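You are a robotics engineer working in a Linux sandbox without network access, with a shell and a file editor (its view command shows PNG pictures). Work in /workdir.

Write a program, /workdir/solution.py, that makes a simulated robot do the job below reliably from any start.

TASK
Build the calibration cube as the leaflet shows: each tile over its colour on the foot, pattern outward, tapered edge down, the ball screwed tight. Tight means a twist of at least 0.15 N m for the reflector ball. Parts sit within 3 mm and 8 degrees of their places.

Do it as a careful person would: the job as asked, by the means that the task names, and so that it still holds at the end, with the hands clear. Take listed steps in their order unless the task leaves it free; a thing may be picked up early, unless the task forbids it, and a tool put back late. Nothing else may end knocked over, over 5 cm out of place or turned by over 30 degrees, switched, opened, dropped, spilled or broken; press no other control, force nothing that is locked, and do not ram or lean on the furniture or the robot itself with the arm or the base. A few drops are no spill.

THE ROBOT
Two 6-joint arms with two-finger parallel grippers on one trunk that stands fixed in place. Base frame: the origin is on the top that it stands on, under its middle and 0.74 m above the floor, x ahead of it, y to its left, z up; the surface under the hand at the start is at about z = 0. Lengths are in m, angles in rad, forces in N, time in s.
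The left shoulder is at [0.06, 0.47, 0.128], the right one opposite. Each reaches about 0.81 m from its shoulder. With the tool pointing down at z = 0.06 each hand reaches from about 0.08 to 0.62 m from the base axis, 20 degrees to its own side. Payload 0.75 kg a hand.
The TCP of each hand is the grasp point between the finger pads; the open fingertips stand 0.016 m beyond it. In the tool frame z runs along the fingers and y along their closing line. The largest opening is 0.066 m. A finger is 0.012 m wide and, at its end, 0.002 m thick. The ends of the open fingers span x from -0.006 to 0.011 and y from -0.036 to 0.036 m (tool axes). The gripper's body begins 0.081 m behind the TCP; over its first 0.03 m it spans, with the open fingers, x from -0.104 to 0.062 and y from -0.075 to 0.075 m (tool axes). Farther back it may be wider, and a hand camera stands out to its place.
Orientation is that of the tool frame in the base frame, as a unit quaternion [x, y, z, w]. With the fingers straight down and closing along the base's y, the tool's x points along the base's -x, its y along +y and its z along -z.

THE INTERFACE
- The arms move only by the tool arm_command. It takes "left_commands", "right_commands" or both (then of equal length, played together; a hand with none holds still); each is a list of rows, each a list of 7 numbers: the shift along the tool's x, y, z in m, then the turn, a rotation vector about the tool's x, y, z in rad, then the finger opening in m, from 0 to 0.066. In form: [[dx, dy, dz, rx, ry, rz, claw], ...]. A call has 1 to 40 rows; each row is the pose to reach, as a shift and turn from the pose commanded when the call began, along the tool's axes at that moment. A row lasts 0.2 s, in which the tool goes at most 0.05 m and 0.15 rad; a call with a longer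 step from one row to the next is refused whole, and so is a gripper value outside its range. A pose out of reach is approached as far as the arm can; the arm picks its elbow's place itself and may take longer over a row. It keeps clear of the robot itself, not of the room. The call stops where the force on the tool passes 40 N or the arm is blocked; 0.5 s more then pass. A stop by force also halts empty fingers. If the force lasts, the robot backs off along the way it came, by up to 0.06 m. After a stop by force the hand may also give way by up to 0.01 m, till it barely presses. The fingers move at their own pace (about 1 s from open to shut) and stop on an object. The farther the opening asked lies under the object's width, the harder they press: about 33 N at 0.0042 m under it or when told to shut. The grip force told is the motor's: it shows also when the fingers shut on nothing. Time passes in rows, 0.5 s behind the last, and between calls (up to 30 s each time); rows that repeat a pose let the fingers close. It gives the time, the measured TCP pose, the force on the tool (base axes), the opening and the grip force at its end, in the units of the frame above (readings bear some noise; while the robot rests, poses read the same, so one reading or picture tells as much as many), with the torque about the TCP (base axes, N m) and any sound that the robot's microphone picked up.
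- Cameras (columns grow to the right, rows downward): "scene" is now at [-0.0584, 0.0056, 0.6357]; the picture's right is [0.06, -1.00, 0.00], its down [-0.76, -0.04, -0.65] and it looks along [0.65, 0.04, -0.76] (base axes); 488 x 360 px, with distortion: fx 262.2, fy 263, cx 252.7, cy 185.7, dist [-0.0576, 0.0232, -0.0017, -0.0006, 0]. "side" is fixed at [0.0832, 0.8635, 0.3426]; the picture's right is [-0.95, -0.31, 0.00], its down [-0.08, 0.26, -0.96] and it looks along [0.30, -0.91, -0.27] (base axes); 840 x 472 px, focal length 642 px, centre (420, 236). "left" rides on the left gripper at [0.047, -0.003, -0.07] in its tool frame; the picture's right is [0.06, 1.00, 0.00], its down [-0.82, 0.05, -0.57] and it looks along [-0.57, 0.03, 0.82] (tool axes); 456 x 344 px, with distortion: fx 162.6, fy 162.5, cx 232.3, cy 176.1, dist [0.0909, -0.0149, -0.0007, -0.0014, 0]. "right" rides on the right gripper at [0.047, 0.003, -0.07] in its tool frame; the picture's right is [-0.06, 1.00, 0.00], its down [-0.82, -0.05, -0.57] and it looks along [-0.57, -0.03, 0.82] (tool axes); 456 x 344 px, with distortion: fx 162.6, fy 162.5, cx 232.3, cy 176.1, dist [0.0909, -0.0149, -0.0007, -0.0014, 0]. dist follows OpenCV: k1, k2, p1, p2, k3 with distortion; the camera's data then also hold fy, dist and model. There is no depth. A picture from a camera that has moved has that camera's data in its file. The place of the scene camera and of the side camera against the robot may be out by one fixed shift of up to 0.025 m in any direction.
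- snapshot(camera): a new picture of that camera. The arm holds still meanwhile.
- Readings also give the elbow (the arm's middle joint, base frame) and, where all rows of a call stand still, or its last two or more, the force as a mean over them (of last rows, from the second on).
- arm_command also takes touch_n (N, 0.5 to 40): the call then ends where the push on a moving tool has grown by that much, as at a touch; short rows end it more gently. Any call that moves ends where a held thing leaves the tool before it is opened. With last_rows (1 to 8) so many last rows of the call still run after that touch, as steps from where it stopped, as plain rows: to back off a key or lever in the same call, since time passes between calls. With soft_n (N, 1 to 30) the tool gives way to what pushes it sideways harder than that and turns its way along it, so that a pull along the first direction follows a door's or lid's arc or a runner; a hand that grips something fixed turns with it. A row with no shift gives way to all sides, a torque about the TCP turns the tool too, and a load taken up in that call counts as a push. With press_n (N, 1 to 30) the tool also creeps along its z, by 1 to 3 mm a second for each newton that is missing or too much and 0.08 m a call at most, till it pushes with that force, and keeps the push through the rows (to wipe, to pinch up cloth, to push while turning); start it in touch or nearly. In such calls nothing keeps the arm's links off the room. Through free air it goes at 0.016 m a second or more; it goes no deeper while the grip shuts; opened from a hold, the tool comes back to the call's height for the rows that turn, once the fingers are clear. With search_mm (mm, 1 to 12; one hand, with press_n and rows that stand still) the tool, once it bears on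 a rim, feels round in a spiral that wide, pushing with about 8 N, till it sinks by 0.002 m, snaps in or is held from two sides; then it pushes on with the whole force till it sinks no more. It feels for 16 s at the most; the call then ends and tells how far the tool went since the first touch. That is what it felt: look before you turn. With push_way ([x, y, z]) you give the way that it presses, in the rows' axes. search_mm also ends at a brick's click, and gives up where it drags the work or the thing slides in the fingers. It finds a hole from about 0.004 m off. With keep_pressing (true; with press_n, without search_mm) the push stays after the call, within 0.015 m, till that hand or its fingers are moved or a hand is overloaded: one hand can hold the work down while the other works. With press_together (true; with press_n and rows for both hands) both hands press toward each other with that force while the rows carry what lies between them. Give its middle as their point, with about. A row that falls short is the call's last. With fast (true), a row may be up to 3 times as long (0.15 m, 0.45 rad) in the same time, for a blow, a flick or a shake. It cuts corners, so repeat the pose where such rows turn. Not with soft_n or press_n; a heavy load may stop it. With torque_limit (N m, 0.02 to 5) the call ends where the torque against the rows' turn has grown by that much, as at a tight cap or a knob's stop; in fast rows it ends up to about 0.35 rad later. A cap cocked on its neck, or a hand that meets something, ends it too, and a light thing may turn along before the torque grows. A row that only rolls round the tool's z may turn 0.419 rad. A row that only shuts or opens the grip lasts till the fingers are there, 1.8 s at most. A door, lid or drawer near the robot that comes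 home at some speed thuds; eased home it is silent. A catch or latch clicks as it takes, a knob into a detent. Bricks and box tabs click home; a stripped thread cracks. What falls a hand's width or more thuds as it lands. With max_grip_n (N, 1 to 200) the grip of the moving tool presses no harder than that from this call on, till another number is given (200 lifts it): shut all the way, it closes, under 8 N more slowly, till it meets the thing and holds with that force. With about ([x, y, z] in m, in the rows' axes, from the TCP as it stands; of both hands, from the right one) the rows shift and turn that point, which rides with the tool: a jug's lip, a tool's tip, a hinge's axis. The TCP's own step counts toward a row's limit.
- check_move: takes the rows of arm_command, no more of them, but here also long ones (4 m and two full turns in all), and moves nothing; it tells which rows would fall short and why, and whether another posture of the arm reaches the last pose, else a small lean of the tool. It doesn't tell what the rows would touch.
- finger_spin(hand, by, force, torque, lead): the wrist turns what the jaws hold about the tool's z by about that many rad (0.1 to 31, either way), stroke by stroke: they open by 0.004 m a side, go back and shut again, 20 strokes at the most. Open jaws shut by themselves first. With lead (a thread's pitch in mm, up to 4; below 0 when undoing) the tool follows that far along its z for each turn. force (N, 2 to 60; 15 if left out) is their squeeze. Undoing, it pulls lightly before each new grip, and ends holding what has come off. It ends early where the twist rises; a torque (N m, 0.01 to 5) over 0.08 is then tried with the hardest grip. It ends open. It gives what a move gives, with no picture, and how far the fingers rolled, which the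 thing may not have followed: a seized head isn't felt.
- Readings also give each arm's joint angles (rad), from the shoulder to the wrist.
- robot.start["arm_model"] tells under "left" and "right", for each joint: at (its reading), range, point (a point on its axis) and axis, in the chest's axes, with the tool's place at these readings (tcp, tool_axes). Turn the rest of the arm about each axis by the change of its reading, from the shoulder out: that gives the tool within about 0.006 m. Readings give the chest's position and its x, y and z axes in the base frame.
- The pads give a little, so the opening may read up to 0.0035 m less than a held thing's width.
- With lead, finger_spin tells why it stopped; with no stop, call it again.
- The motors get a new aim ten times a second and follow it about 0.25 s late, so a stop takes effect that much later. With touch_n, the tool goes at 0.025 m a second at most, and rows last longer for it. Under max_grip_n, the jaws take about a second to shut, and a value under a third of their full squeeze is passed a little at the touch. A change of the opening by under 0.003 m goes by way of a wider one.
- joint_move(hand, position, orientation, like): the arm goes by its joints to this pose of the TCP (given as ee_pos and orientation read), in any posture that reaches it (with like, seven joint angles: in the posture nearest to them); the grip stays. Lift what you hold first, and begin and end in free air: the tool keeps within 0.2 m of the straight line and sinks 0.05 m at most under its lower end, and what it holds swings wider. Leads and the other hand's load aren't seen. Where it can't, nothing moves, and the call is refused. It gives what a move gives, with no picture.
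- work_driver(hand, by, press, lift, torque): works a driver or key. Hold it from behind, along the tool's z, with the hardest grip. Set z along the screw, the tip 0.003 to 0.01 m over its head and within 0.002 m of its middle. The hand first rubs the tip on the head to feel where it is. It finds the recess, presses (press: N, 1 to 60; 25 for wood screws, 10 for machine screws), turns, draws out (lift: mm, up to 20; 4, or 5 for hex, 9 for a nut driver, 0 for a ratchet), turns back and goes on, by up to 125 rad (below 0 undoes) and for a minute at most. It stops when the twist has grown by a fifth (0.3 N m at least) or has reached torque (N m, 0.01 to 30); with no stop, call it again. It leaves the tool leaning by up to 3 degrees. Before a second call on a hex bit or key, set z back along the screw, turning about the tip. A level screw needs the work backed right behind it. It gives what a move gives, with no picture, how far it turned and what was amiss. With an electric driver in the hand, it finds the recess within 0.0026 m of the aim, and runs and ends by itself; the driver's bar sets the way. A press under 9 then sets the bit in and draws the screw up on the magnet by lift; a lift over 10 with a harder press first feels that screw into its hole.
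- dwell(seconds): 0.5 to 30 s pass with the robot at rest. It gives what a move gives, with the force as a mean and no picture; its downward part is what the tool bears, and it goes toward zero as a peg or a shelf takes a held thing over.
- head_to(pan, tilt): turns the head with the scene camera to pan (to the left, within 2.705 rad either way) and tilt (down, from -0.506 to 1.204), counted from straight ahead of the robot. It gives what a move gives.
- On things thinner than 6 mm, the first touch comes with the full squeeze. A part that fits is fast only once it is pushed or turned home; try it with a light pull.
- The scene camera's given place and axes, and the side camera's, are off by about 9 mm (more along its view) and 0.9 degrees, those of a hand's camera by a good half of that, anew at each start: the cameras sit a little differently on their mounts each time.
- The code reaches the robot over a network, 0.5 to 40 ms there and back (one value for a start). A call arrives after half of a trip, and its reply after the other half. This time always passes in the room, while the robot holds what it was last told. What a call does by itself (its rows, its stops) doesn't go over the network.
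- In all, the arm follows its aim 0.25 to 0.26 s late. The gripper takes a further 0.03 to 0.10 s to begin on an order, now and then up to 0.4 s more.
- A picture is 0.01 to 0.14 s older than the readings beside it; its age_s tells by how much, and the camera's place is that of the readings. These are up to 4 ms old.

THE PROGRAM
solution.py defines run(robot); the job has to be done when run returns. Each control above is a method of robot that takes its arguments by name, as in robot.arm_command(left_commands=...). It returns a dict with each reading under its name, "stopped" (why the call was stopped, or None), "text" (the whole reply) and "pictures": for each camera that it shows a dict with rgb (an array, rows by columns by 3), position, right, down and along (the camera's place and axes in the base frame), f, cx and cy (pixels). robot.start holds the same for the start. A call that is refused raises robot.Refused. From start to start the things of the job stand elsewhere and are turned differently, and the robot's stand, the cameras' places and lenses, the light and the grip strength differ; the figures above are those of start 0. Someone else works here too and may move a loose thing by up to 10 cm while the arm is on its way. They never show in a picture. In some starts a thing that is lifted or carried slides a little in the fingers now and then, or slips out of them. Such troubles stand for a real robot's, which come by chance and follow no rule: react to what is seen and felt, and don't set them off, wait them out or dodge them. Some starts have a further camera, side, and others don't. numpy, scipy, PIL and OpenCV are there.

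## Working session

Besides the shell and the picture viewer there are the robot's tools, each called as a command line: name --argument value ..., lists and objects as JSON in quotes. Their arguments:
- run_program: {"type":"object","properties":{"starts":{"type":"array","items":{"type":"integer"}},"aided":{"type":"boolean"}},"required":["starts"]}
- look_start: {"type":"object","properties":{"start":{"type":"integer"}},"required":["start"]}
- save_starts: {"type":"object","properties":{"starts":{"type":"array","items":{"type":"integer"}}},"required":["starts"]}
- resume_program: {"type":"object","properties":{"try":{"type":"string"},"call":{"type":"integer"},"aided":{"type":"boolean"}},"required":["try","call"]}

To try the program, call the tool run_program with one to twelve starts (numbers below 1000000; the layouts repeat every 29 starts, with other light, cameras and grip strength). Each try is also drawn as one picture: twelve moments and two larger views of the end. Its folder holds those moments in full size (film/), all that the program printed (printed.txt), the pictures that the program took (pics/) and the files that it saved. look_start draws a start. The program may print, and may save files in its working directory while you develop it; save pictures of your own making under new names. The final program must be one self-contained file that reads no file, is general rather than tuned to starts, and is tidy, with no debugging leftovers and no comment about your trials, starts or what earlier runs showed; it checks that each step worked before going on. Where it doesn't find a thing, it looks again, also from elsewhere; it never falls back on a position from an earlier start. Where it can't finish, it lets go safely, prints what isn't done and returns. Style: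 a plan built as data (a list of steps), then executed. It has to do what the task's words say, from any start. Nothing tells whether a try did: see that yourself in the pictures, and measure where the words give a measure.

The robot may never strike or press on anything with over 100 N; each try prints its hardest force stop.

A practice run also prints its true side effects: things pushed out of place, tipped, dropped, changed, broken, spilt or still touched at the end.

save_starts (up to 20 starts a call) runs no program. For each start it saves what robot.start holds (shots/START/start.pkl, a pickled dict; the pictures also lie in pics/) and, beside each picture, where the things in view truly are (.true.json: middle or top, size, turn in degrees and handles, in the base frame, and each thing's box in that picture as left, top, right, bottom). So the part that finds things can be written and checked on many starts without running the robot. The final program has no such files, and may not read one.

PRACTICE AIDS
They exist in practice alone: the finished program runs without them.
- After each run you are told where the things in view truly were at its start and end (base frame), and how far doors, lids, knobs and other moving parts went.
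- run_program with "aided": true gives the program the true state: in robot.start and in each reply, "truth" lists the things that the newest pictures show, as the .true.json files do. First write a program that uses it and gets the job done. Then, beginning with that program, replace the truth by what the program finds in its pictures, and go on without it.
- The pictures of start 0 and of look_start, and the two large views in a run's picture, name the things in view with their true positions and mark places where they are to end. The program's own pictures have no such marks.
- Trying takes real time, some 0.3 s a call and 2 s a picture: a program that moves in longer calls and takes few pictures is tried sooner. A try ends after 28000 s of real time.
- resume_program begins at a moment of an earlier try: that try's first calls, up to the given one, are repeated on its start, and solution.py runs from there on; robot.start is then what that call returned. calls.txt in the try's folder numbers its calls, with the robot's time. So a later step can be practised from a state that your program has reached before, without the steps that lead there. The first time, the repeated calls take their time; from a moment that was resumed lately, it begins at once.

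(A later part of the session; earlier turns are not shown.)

View /workdir/view/a.png

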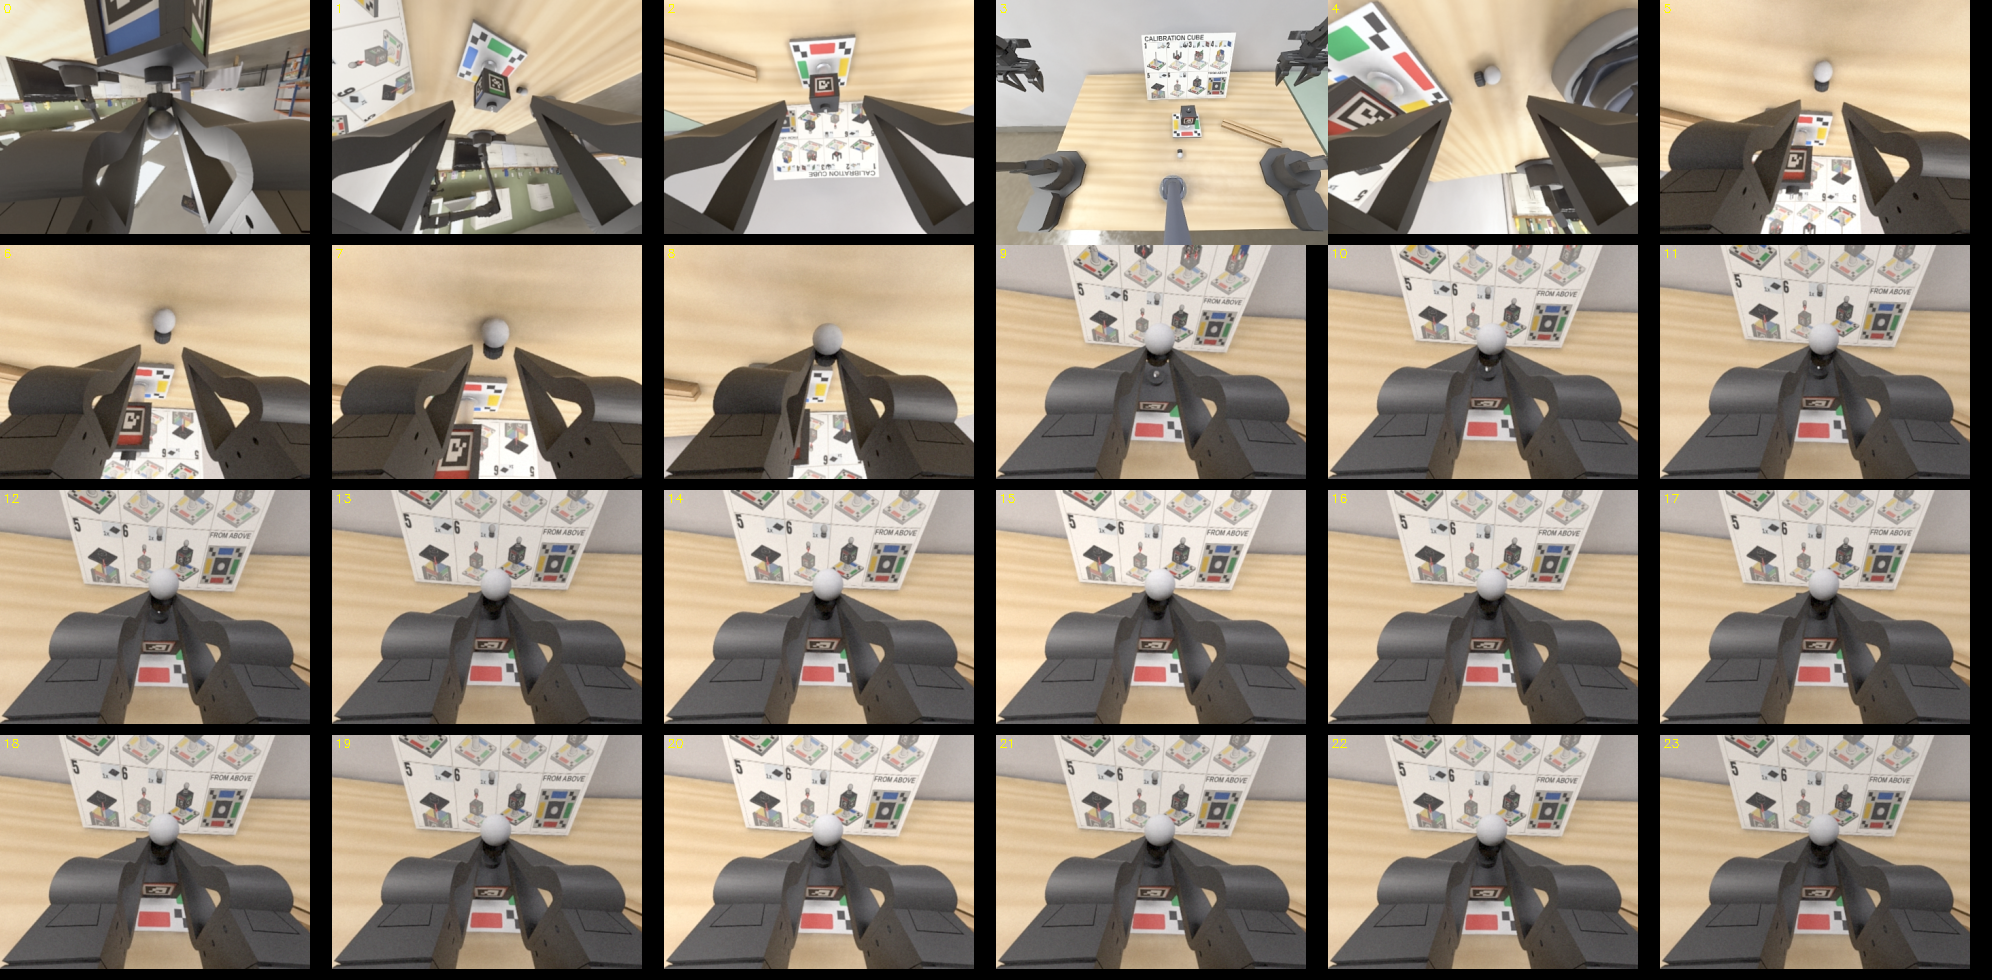

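```bash
cd /workdir && cmp solution.py view/solution_v042.py && echo same && wc -l solution.py && diff -r src src_v042
```

```text
same
1751 solution.py
diff -r src/40_arm.py src_v042/40_arm.py
85,89d84
<     def slid(self, v):
<         """The hold after a step of the part between the pads. A globe's size tells too little of its distance, so the
<         ball is only followed along its own axis."""
<         return self.hold @ shift(z=v[2]) if self.held.model is BALL else PAD @ step(v) @ inv(PAD) @ self.hold
< 
diff -r src/60_world.py src_v042/60_world.py
263c263
<             loose = [(held.model, inv(arm.mount) @ arm.slid(x[12:]))] if held else []
---
>             loose = [(held.model, inv(arm.mount) @ PAD @ step(x[12:]) @ inv(PAD) @ arm.hold)] if held else []
296c296
<             arm.hold = arm.slid(result.x[12:])
---
>             arm.hold = PAD @ step(result.x[12:]) @ inv(PAD) @ arm.hold
```

```bash
cd /workdir && cat src/20_edges.py src/60_world.py
```

```text
# ---------------------------------------------------------------- pictures and model fitting

PAINT = {"wood": (200, 170, 118), "white": (195, 197, 197), "black": (45, 45, 47),
         "red": (185, 55, 52), "green": (55, 138, 74), "blue": (56, 88, 168),
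         "yellow": (205, 168, 35), "holder": (170, 125, 85), "holder's top": (190, 152, 105),
         "ball": (150, 160, 175)}


def has_wood_hue(rgb):
    hue = rgb / (rgb.sum(-1, keepdims=True) + 1) - np.divide(PAINT["wood"], sum(PAINT["wood"]))
    return np.linalg.norm(hue, axis=-1) < 0.06


class Picture:
    """A camera's picture, freed of lens distortion and enlarged twice."""

    def __init__(self, data):
        raw = np.asarray(data["rgb"], np.float32)
        lens = np.array([[data["f"], 0, data["cx"]], [0, data.get("fy", data["f"]), data["cy"]], [0, 0, 1]])
        self.f, self.centre = 2 * data["f"], np.array([2 * data["cx"] + 0.5, 2 * data["cy"] + 0.5])
        ideal = np.array([[self.f, 0, self.centre[0]], [0, self.f, self.centre[1]], [0, 0, 1]])
        height, width = raw.shape[:2]
        u, v = cv2.initUndistortRectifyMap(lens, np.array(data.get("dist", np.zeros(5)), float), None, ideal,
                                           (2 * width, 2 * height), cv2.CV_32FC1)
        self.rgb = cv2.remap(raw, u, v, cv2.INTER_CUBIC, borderMode=cv2.BORDER_REPLICATE).clip(0, 255)
        self.valid = (u > 1) & (u < width - 2) & (v > 1) & (v < height - 2)
        axes = np.array([data["right"], data["down"], data["along"]], float).T
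        self.stated = pose(data["position"], Rotation.from_matrix(axes).as_matrix())
        self.wood, self.open = wood_of(self), self.valid.astype(np.float32)

    def project(self, points):
        return self.centre + self.f * points[..., :2] / np.maximum(points[..., 2:], 1e-3)

    def rays(self, pixels):
        flat = (np.asarray(pixels, float) - self.centre) / self.f
        return np.concatenate([flat, np.ones_like(flat[..., :1])], -1)

    def shows(self, pixels):
        u, v = np.round(pixels).astype(int).T
        height, width = self.valid.shape
        return (u >= 0) & (u < width) & (v >= 0) & (v < height) & self.valid[v.clip(0, height - 1), u.clip(0, width - 1)]

    def sample(self, pixels):
        return cv2.remap(self.rgb, pixels.astype(np.float32), None, cv2.INTER_LINEAR, borderMode=cv2.BORDER_REPLICATE)

    def paints(self, pixels):
        """The colours at these pixels, freed of the light's cast."""
        return self.sample(pixels) / self.wood * PAINT["wood"]

    def cover(self, model, T):
        """Leaves out of all searching what this model, posed in the camera, hides."""
        for solid in model:
            pixels = self.project(carry(T, solid.corners)).clip(-5000, 5000)
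            cv2.fillConvexPoly(self.open, cv2.convexHull(pixels.astype(np.int32)), 0)


class Solid:
    """A convex piece of a model. Without a paint it only hides what lies behind it."""

    def __init__(self, corners, paint=None, traced=True):
        self.corners, self.paint, self.traced = np.array(corners, float), paint, traced and paint is not None
        planes = ConvexHull(self.corners).equations
        self.planes = planes[np.unique(planes.round(6), axis=0, return_index=True)[1]]
        self.middle = self.corners.mean(0)
        self.radius = np.linalg.norm(self.corners - self.middle, axis=1).max()

    def moved(self, T):
        return Solid(carry(T, self.corners), self.paint, self.traced)


def cast(scene, rays):
    """Depth and colour of the first solid along each ray; a scene lists (model, pose in the camera)."""
    depth = np.full(len(rays), np.inf)
    colour = np.tile(np.array(PAINT["wood"], float), (len(rays), 1))
    length = np.linalg.norm(rays, axis=1)
    for model, T in scene:
        eye, ways = inv(T)[:3, 3], rays @ T[:3, :3]
        for solid in model:
            to = solid.middle - eye
            near = np.flatnonzero(to @ to - (ways @ to / length) ** 2 < solid.radius ** 2)
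            if not len(near):
                continue
            slope = ways[near] @ solid.planes[:, :3].T
            at = -(solid.planes[:, :3] @ eye + solid.planes[:, 3]) / np.where(slope == 0, 1e-12, slope)
            enter, leave = np.where(slope < 0, at, 0).max(1), np.where(slope >= 0, at, np.inf).min(1)
            hit = (enter < leave) & (enter < depth[near])
            depth[near[hit]] = enter[hit]
            colour[near[hit]] = PAINT.get(solid.paint, np.nan)
    return depth, colour


def outline(picture, model, T, spacing):
    """Points along the outlines of a model's solids, with their outward normals in the picture."""
    points, normals, colours = [np.zeros((0, 3))], [np.zeros((0, 2))], [np.zeros((0, 3))]
    for solid in model:
        seen = carry(T, solid.corners)
        if not solid.traced or seen[:, 2].min() < 5 * MM:
            continue
        pixels = picture.project(seen)
        ring = cv2.convexHull(pixels.astype(np.float32), returnPoints=False).ravel()
        for a, b in zip(ring, np.roll(ring, -1)):
            side = pixels[b] - pixels[a]
            length = np.hypot(*side)
            if length < 1.5:
                continue
            count = min(max(int(length / spacing), 1), 200)
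            share = (np.arange(count)[:, None] + 0.5) / count
            share = share * seen[a, 2] / (share * seen[a, 2] + (1 - share) * seen[b, 2])
            points.append(solid.corners[a] + share * (solid.corners[b] - solid.corners[a]))
            normals.append(np.tile([side[1] / length, -side[0] / length], (count, 1)))
            colours.append(np.tile(PAINT[solid.paint], (count, 1)))
    return np.vstack(points), np.vstack(normals), np.vstack(colours)


def trace(picture, scene, index, reach, spacing=4.0):
    """Looks for the visible edges of one model of a scene, up to `reach` pixels from where they should be.

    Gives the model's points, the normals, each edge's place along its normal, and whether it was found.
    """
    model, T = scene[index]
    points, normals, own = outline(picture, model, T, spacing)
    seen = carry(T, points)
    pixels = picture.project(seen)
    keep = picture.shows(pixels - 4 * normals) & picture.shows(pixels + 4 * normals)
    points, normals, own, seen, pixels = (a[keep] for a in (points, normals, own, seen, pixels))
    if not len(points):
        return points, normals, np.zeros(0), np.zeros(0, bool)
    along = normals[:, ::-1] * [1, -1]
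    probes = [pixels + a * normals + b * along for a, b in ((-0.3, 0), (-3, 0), (0.6, 0), (3.5, 0), (2, 2.5), (2, -2.5))]
    depth, colour = cast(scene, picture.rays(np.vstack(probes)))
    depth, colour = depth.reshape(6, -1), colour.reshape(6, -1, 3)
    beyond = picture.paints((pixels + (reach + 3) * normals)[None])[0]
    off_table = np.isinf(depth[2]) & ~has_wood_hue(beyond) & (np.linalg.norm(beyond - own, axis=1) > 50)
    contrast = np.where(off_table[:, None], beyond, colour[2]) - own
    keep = ((colour[:2] == own).all((0, 2)) & (colour[3:] == colour[2]).all((0, 2))
            & (depth[2] > seen[:, 2] - 1.5 * MM) & (np.linalg.norm(contrast, axis=1) > 50))
    points, normals, pixels, along, contrast = (a[keep] for a in (points, normals, pixels, along, contrast))
    if not len(points):
        return points, normals, np.zeros(0), np.zeros(0, bool)
    offsets = np.arange(-reach - 3, reach + 4)
    line = pixels[:, None] + offsets[:, None] * normals[:, None]
    profile = sum(picture.sample(line + b * along[:, None]) for b in (-1.5, 0, 1.5)) / 3
    size = np.linalg.norm(contrast, axis=1)
    profile = np.einsum("ijk,ik->ij", profile, contrast / size[:, None])
    rise = profile[:, 4:] + profile[:, 3:-1] - profile[:, 1:-3] - profile[:, :-4]
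    offsets, rows = offsets[2:-2], np.arange(len(points))
    peaks = (rise[:, 1:-1] >= rise[:, :-2]) & (rise[:, 1:-1] > rise[:, 2:])
    merit = peaks * np.minimum(rise[:, 1:-1], size[:, None]) / (1 + (offsets[1:-1] / reach) ** 2)
    best = merit.argmax(1) + 1
    before, top, after = rise[rows, best - 1], rise[rows, best], rise[rows, best + 1]
    found = peaks[rows, best - 1] & (top > 0.16 * size)
    fine = offsets[best] + 0.5 * (after - before) / np.maximum(2 * top - before - after, 1e-6)
    return points, normals, np.einsum("ij,ij->i", pixels, normals) + np.where(found, fine, 0), found


@dataclass
class Fit:
    """The parameters that fit best, and for each fitted model how many of its edge points agree."""
    x: np.ndarray
    agreeing: list
    expected: list

    def share(self, k=0):
        return self.agreeing[k] / max(self.expected[k], 1)

    def merit(self):
        """The first model's share, taken as less where few points were to be seen."""
        return self.agreeing[0] / (self.expected[0] + 20)

    def good(self, k=0, share=0.7, points=25):
        return self.share(k) >= share and self.agreeing[k] >= points


def fit(views, prior, reaches=(14, 7, 3), start=None):
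    """Fits parameters x, of standard deviations `prior` about zero, so that models lie on their edges.

    views(x) lists (picture, scene, number of leading models of that scene that are fitted).
    """
    x = np.zeros(len(prior)) if start is None else np.array(start, float)
    prior = np.r_[prior, 0.3]
    x = np.r_[x, 0.0]                   # the last parameter is the blur's spread of bright over dark, in pixels
    for reach in reaches:
        edges = [(v, k, *trace(picture, scene, k, reach, 4.0 if reach < 10 else 6.0))
                 for v, (picture, scene, count) in enumerate(views(x[:-1])) for k in range(count)]
        found = np.concatenate([edge[5] for edge in edges])

        def misses(x):
            shown = views(x[:-1])
            return np.concatenate([np.einsum("ij,ij->i", shown[v][0].project(carry(shown[v][1][k][1], points)), normals) - at
                                   for v, k, points, normals, at, _ in edges]) + x[-1]

        slopes = np.array([misses(x + d) - misses(x) for d in np.diag(prior * 1e-3)]).T * 1e3
        for scale in np.geomspace(max(reach * 0.7, 1.2), max(reach * 0.2, 0.7), 6):
            miss = misses(x)
            weight = found / (1 + (miss / scale) ** 2) ** 2 / scale ** 2
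            certainty = slopes.T @ (slopes * weight[:, None]) + np.eye(len(x))
            x = x - prior * np.linalg.solve(certainty, slopes.T @ (weight * miss) + x / prior)
    agree = np.split(found & (np.abs(misses(x)) < 1.3), np.cumsum([len(edge[5]) for edge in edges])[:-1])
    return Fit(x[:-1], [int(points.sum()) for points in agree], [len(points) for points in agree])


# ---------------------------------------------------------------- what stands where

REACH = np.array([0.2, 0.0]), 0.52      # the middle of the square that the arms reach, and its half width
LOW = [box((-900, 900), (-900, 900), (0, 50))]      # loose things may stand anywhere in this layer
HEAD_TILT = 1.05
TIPS = [STILL, *(turn(0.4 * np.cos(way), 0.4 * np.sin(way)) for way in np.arange(6) * np.pi / 3)]     # of a propped part


class World:
    """Keeps track of the things on the table. Heights and directions are the table's."""

    def __init__(self, robot):
        self.robot = robot
        self.arms = [Arm(robot, "left"), Arm(robot, "right")]
        self.parts = make_parts()
        self.table = None               # its lowest and highest x and y
        self.foot = None
        self.play = STILL               # how the frame is shifted and turned within the play of its seat
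        self.eye = np.zeros(6)          # how far the scene camera's given pose is out
        self.fixtures = []              # the wall and the leaflet, as a scene

    def seat(self, part, foot=None, play=None):
        foot, play = self.foot if foot is None else foot, self.play if play is None else play
        if part.in_frame or part.model is FRAME:
            frame = self.parts["frame"].seat
            foot = foot @ frame @ play @ inv(frame)
        return foot @ part.seat

    def cube(self, foot=None, play=None):
        """The foot with what is built on it, as a scene."""
        foot = self.foot if foot is None else foot
        return [(FOOT, foot), *((part.model, self.seat(part, foot, play)) for part in self.parts.values() if part.built)]

    def loose(self, *but):
        """The loose parts and the tiles' holder, as a scene."""
        parts = self.parts.values()
        return ([(part.model, part.pose) for part in parts if part.pose is not None and part not in but]
                + [(HOLDER, part.slot) for part in parts if part.slot is not None and not (part in but and part.standing)])

    def around(self, *but):
        """All that stands round the cube, as a scene."""
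        bases = [(ARM_BASE, shift(*arm.shoulder[:2] + arm.bias[6:8])) for arm in self.arms]
        return [(TRUNK, STILL), *bases, *self.fixtures, *self.loose(*but)]

    def row(self, part):
        """A part, and those that stand in the holder with it."""
        return [other for other in self.parts.values() if other is part or (part.standing and other.standing)]

    def carrier(self, part):
        return next((arm for arm in self.arms if arm.held is part), None)

    def other(self, arm):
        return self.arms[arm is self.arms[0]]

    def follow_holder(self, tile):
        """Sets the holder's slots, and the other tiles in them, by a tile that was just measured."""
        was = inv(tile.pose if tile.slot is None else tile.slot)
        tile.slot = inv(was)
        for other in self.parts.values():
            if other.slot is not None:
                other.slot = upright(tile.pose) @ shift(0, PITCH * round((was @ other.slot)[1, 3] / PITCH), tile.rests[0][2, 3])
                if other.standing and other is not tile:
                    other.pose = other.slot

    # ------------------------------------------------------------ with the scene camera

    def overview(self, pan=0.0):
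        self.robot.head_to(pan=pan, tilt=HEAD_TILT)
        return Picture(self.robot.snapshot(camera="scene")["pictures"]["scene"])

    def scene_camera(self, picture, eye=None):
        eye = self.eye if eye is None else eye
        return shift(*eye[:3]) @ picture.stated @ turn(*eye[3:])

    def find_foot(self, picture):
        """Where the foot stands, roughly, or None."""
        camera = self.scene_camera(picture)
        for _, T in search(picture, camera, FOOT, [STILL], 2 * np.pi, *REACH)[:3]:
            result = fit(lambda x: [(picture, self.cube(inv(camera) @ nudged(T, x)), 1)], spread((10, 10, 15), (1, 1, 5)), (7, 4, 3))
            if result.good(points=20):
                return upright(T) @ turn(z=result.x[5])
        return None

    def find_fixtures(self, picture):
        """Finds the leaflet and the table's edges. The hands keep this side of the far edge, as of a wall."""
        camera = self.scene_camera(picture)
        places = np.stack(np.meshgrid(np.arange(-0.15, 0.9, 0.01), np.arange(-0.6, 0.6, 0.01), 0.0), -1)[:, :, 0]
        colours = picture.paints(picture.project(carry(inv(camera), places)))
        wooden = (has_wood_hue(colours) & (colours[..., 0] > 120)).astype(np.uint8)
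        top = places[cv2.morphologyEx(wooden, cv2.MORPH_OPEN, np.ones((7, 7))) > 0]
        self.table = top.min(0)[:2], top.max(0)[:2]
        self.fixtures = [(WALL, shift(self.table[1][0]))]
        found = search(picture, camera, LEAFLET, [turn(z=yaw * DEG) for yaw in range(-30, 31, 15)], 2 * DEG, (0.42, 0), 0.2,
                       lambda T: T[0, 3] < self.table[1][0] - 0.1)
        if found and found[0][0] > 0.6:
            T = found[0][1]
            result = fit(lambda x: [(picture, [(LEAFLET, inv(camera) @ nudged(T, x))], 1)], spread((30, 30, 1), (0.3, 0.3, 8)))
            self.fixtures.append((LEAFLET, nudged(T, result.x) if result.good() else T))

    def align_scene_camera(self, picture, seen_at):
        """Corrects the scene camera, to which the foot seemed to stand elsewhere than the hands found it."""
        start = self.eye + np.r_[self.foot[:3, 3] - seen_at[:3, 3], 0, 0, 0]
        result = fit(lambda x: [(picture, self.cube(inv(self.scene_camera(picture, x)) @ self.foot), 1)], spread(15, 0.9), (7, 4, 3), start)
        if result.good(points=20):
            self.eye = result.x

    def candidates(self, part, picture, camera, rests, area=REACH, least=0.4):
        """Poses in which a picture seems to show a loose part, the likeliest first."""
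        view = inv(camera)
        others = [(model, view @ T) for model, T in self.cube()[1:] + self.around(part) if model is not HOLDER]
        discount(picture, FOOT, view @ self.foot)

        def allowed(T):
            place = carry(T, part.middle)
            seen = carry(view, [place])
            if part.stands(T) and norm((place - self.foot[:3, 3])[:2]) < 0.085:
                return False                # the holder cannot stand in the foot
            return ((place[:2] > self.table[0]).all() and (place[:2] < self.table[1] - 0.02).all()
                    and cast(others, seen / seen[0, 2])[0][0] > seen[0, 2] + 0.01 and clearances(seen, others)[:-1].min() > 0.012)

        found = []
        for rest in rests:
            hits = search(picture, camera, part.with_holder(rest), [rest], part.period if tilt_of(rest) < 0.5 else 2 * np.pi, *area, allowed)
            found += [(likeness - 0.05 * rank, T) for rank, (likeness, T) in enumerate(hits) if likeness > least]
        return [T for _, T in sorted(found, key=lambda hit: -hit[0])]

    def survey(self, picture, parts):
        """Finds anew those of some loose parts that the scene camera does not see where they are thought to be."""
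        camera = self.scene_camera(picture)
        for part in parts:
            hits = [] if part.pose is None else match(picture, camera, part.with_holder(part.pose), [part.pose], 0.012)
            if not hits or hits[0][0] < (0.4 if part.is_tile else 0.75):
                part.pose = None
        for part in parts:
            if part.pose is None:
                part.pose = next(iter(self.candidates(part, picture, camera, part.rests[:1], least=0.55)), None)

    # ------------------------------------------------------------ with a hand's camera

    def beside(self, arm, part):
        """The other hand's fingers in a part's axes, if they hold it."""
        giver = self.carrier(part)
        if giver in (None, arm):
            return []
        return [Solid(carry(giver.grasp.tool, solid.corners), solid.paint, False) for solid in giver.fingers()[0]]

    def measure(self, arm, part, picture, guesses, doubt, reaches=(14, 7, 3)):
        """Fits a part from guesses at its pose, the likeliest first; of the best fit, gives the share of agreeing edges and the pose."""
        view, fingers = inv(arm.camera), self.beside(arm, part)
        others = [arm.fingers(), *((model, view @ place) for model, place in self.cube() + self.loose(part))]
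        merit, share, best = 0, 0, None
        for T in guesses:
            result = fit(lambda x: [(picture, [(part.with_holder(T) + fingers, view @ nudged(T, x)), *others], 1)], doubt, reaches)
            if result.agreeing[0] >= 15 and result.merit() > merit + 0.04:
                merit, share, best = result.merit(), result.share(), nudged(T, result.x)
            if merit > 0.6 and share > 0.88:
                break
        return share, best

    def locate(self, arm, part, picture, guesses, doubt, least=0.7, reaches=(14, 7, 3)):
        """Measures a loose part that lies about as guessed; tells whether it is there."""
        share, T = self.measure(arm, part, picture, guesses, doubt, reaches)
        if share >= least:
            part.pose = T
            if part.standing:
                self.follow_holder(part)
        return share >= least

    def way_round(self, arm, tile, picture, T):
        """The flip that a tile's pose needs to look as the picture shows it, and the flipped pose; None for another colour.

        A pose that was fitted wrong end up may have the tile's outline in place, or else its pattern.
        """
        at = inv(arm.camera) @ T
        others = [arm.fingers(), (self.beside(arm, tile) + HOLDER * tile.stands(T), at)]

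        def merit(way):
            slide, flip = way
            result = fit(lambda x: [(picture, [(tile.model, at @ slide @ flip @ step(x)), *others], 1)], spread(1, 0.5), (7, 3))
            return 2 * result.agreeing[0] - result.expected[0] + 12 * (flip is STILL)

        ways = [(STILL, STILL), (STILL, REVERSED), *product((STILL, shift(z=-0.007)), (UPENDED, UPENDED @ REVERSED))]
        edge_on = abs(inv(at)[0, 3]) < 0.2 * norm(at[:3, 3])
        slide, flip = max(ways[:1 if edge_on else 2 if tile.stands(T) else None], key=merit)
        errors = unlikeness(picture, [[(model, at @ slide @ flip), *others] for model in TILES.values()],
                            carry(at @ slide, tile.model[0].corners))
        return (flip, T @ slide @ flip) if list(TILES.values())[errors.argmin()] is tile.model else None

    def confirm(self, arm, part, picture, guesses, doubt, least=0.7):
        """Measures a part from rough guesses; a tile must also be of its colour, and may lie the other way round."""
        reaches = (14, 7, 3) if doubt[0] < 6 * MM else (30, 18, 10, 5, 3)
        if not part.is_tile or not guesses:
            return self.locate(arm, part, picture, guesses, doubt, least, reaches)
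        share, T = self.measure(arm, part, picture, guesses, doubt, reaches)
        flipped, giver = self.way_round(arm, part, picture, T if share > 0.3 else guesses[0]), self.carrier(part)
        if flipped and giver:
            giver.hold = giver.hold @ flipped[0]
        return bool(flipped) and self.locate(arm, part, picture, [flipped[1]], spread(3, (1, 1, 3)), least, (5, 3))

    def spot(self, arm, part):
        """Finds a part at or near the place where it is thought to be, and measures it."""
        picture, T = arm.look(), part.pose
        if self.carrier(part):
            ways = [arm.camera[:3, :2] @ way * 0.01 for way in product((0, -1, 1), repeat=2)]
            return self.confirm(arm, part, picture, [shift(*way) @ T for way in ways], spread(7, 3), least=0.5)
        sway = 1 if tilt_of(T) < 0.1 else part.sway
        rest, doubt = min(part.rests, key=lambda rest: norm(rest[2, :3] - T[2, :3])), spread((5, 5, 4), (sway, sway, 6))
        return self.confirm(arm, part, picture, [T], doubt) or self.confirm(
            arm, part, picture, self.candidates(part, picture, arm.camera, [rest], (carry(T, part.middle)[:2], 0.03))[:1], doubt)

    def identify(self, arm, part, place):
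        """Finds how a part lies at a place: flat on the table or, failing that, propped on something."""
        picture = arm.look()
        flat = self.candidates(part, picture, arm.camera, part.rests, (place[:2], 0.04), least=0.25)[:4]
        propped = [shift(*carry(T, part.middle) + 0.008 * UP) @ tip @ shift(*-carry(T, part.middle)) @ T
                   for tip, T in product(TIPS, flat)]
        found = (self.confirm(arm, part, picture, flat, spread((4, 4, 2), (0.7, 0.7, 6)), least=0.8)
                 or self.confirm(arm, part, picture, propped, spread(8, (3 * part.sway, 3 * part.sway, 9))))
        if found and part.model is LID:
            part.pose = self.lid_side(arm, picture, part.pose)
        return found

    def lid_side(self, arm, picture, T):
        """The lid's pose, turned over if need be. Its outline is alike either way up, but its boss has a dark flank."""
        boss_up = T if carry(inv(T), arm.camera[:3, 3])[2] > 0 else T @ OVERTURNED
        top, flank = (picture.sample(picture.project(carry(inv(arm.camera) @ boss_up, cylinder(radius, (z, z + 1)).corners))[None]).sum(2)
                      for radius, z in ((7, 18), (11, 11.5)))
        return boss_up if np.percentile(flank, 15) < 0.8 * np.median(top) else boss_up @ OVERTURNED

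    def check_hold(self, arm):
        """Finds how a part sits in the fingers, even if it has slid or swung; tells whether it is seen there."""
        part, T = arm.held, arm.tool @ arm.hold
        guesses = [shift(z=-slide) @ arm.tool @ PAD @ turn(y=swing * part.sway * DEG) @ inv(PAD) @ arm.hold
                   for swing in (0, 4, -4, 8, -8, 12, -12, 16, -16) for slide in (0, 0.006, 0.012)]
        share, seen = self.measure(arm, part, arm.look(), guesses, spread(2, part.sway))
        if share > 0.4 and (norm(gap(T, seen)[:3]) > 0.002 or norm(gap(T, seen)[3:]) > 3 * DEG):
            arm.hold = inv(arm.tool) @ seen
        return share > 0.4

    def standing_out(self, arm, tile, picture):
        """How far a tile stands out of the frame, or None if it is not in its grooves."""
        view, heights = inv(arm.camera), np.arange(5) * 0.008
        at, corners = view @ self.seat(tile), tile.model[0].corners
        rest = [arm.fingers(), *self.cube(view @ self.foot)]
        scenes = [*([(tile.model, at @ shift(z=height)), *rest] for height in heights), rest]
        return [*heights, None][unlikeness(picture, scenes, carry(at, np.r_[corners, corners + [0, 0, 0.012]])).argmin()]

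    def sight(self, arm, placed=None, picture=None, touching=False):
        """Measures the hand, and what it holds, against the foot; a foot that the hand is tipping does not count.

        With a part that was just placed, gives how far that is from its seat (or None if it is not seen).
        """
        picture, held, results = picture or arm.look(), arm.held, []
        frame = self.parts["frame"].built and placed is not self.parts["frame"]

        def views(x):
            at, play = inv(arm.tool @ step(x[:6]) @ arm.mount) @ foot, step(x[6:12])
            base, *built = self.cube(at, play)
            built = [thing for thing in built if not placed or thing[0] is not placed.model]
            built += [(SHADE, built[0][1])] if held and held.model is LID else []
            loose = [(held.model, inv(arm.mount) @ arm.slid(x[12:]))] if held else []
            loose += [(placed.model, self.seat(placed, at, play) @ step(x[12:]))] if placed else []
            return [(picture, [base, *loose, *built, arm.fingers()], 1 + len(loose) + frame)]

        def guesses():
            if arm.calibrated:
                yield self.foot, spread(2, 0.7), 1, (20, 12, 7, 3)
                yield self.foot, spread(6, 2), 3, (40, 25, 14, 7, 3)
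            for _, T in search(picture, arm.camera, FOOT, [STILL], 2 * np.pi, self.foot[:2, 3], 0.13)[:2]:
                yield T, spread(15, 4), 2, (40, 25, 14, 7, 3)

        for foot, doubt, slide, reaches in guesses():
            loose = slide * spread((3, 0.5, 4), np.array([0.5, 1, 0.33]) * held.sway) if held else slide * spread((1, 1, 4), (1, 1, 2))
            result = fit(views, np.r_[doubt, spread((0.4, 0.4, 1), (0.5, 0.5, 2.5)), loose], reaches,
                         np.r_[np.zeros(6), as_step(self.play), np.zeros(6)])
            results.append(result)
            part_seen = not (held or placed) or result.good(1, 0.6, 12)
            frame_seen = frame and result.good(-1, 0.6, 15)
            foot_seen = result.good(0, 0.6) or (frame_seen and result.expected[0] < 45)
            if foot_seen and (slide > 1 or (part_seen and frame_seen == frame)):
                break
        else:
            raise Trouble("the foot is not to be seen")
        if frame and result.agreeing[-1] < 0.35 * result.expected[-1] - 3:
            raise Trouble("the frame is no longer seen in its seat")
        seen = views(result.x)[0][1][0][1]
        if not touching or tilt_of(arm.camera @ seen) < 1.2 * DEG:
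            self.take_bearings(arm, seen)
        self.play = step(result.x[6:12])
        if held:
            result = result if result.share(1) > results[0].share(1) + 0.2 else results[0]
            if not result.good(1, 0.4, 12):
                raise Trouble(f"the {held.name} is not seen in the fingers")
            arm.hold = arm.slid(result.x[12:])
        return result.x[12:] if placed and result.good(1, 0.5, 12) else None

    def take_bearings(self, arm, seen):
        """Corrects the arm's readings by the foot's pose in its camera; a large change is the foot's own."""
        moved = gap(self.foot, arm.camera @ seen)
        if arm.calibrated and (norm(moved[:2]) > 0.006 or abs(moved[5]) > 2.5 * DEG):
            self.foot = upright(arm.camera @ seen)
        arm.learn(self.foot @ inv(seen) @ inv(arm.mount))
        if arm.calibrated:
            self.foot = upright(arm.camera @ seen)
```

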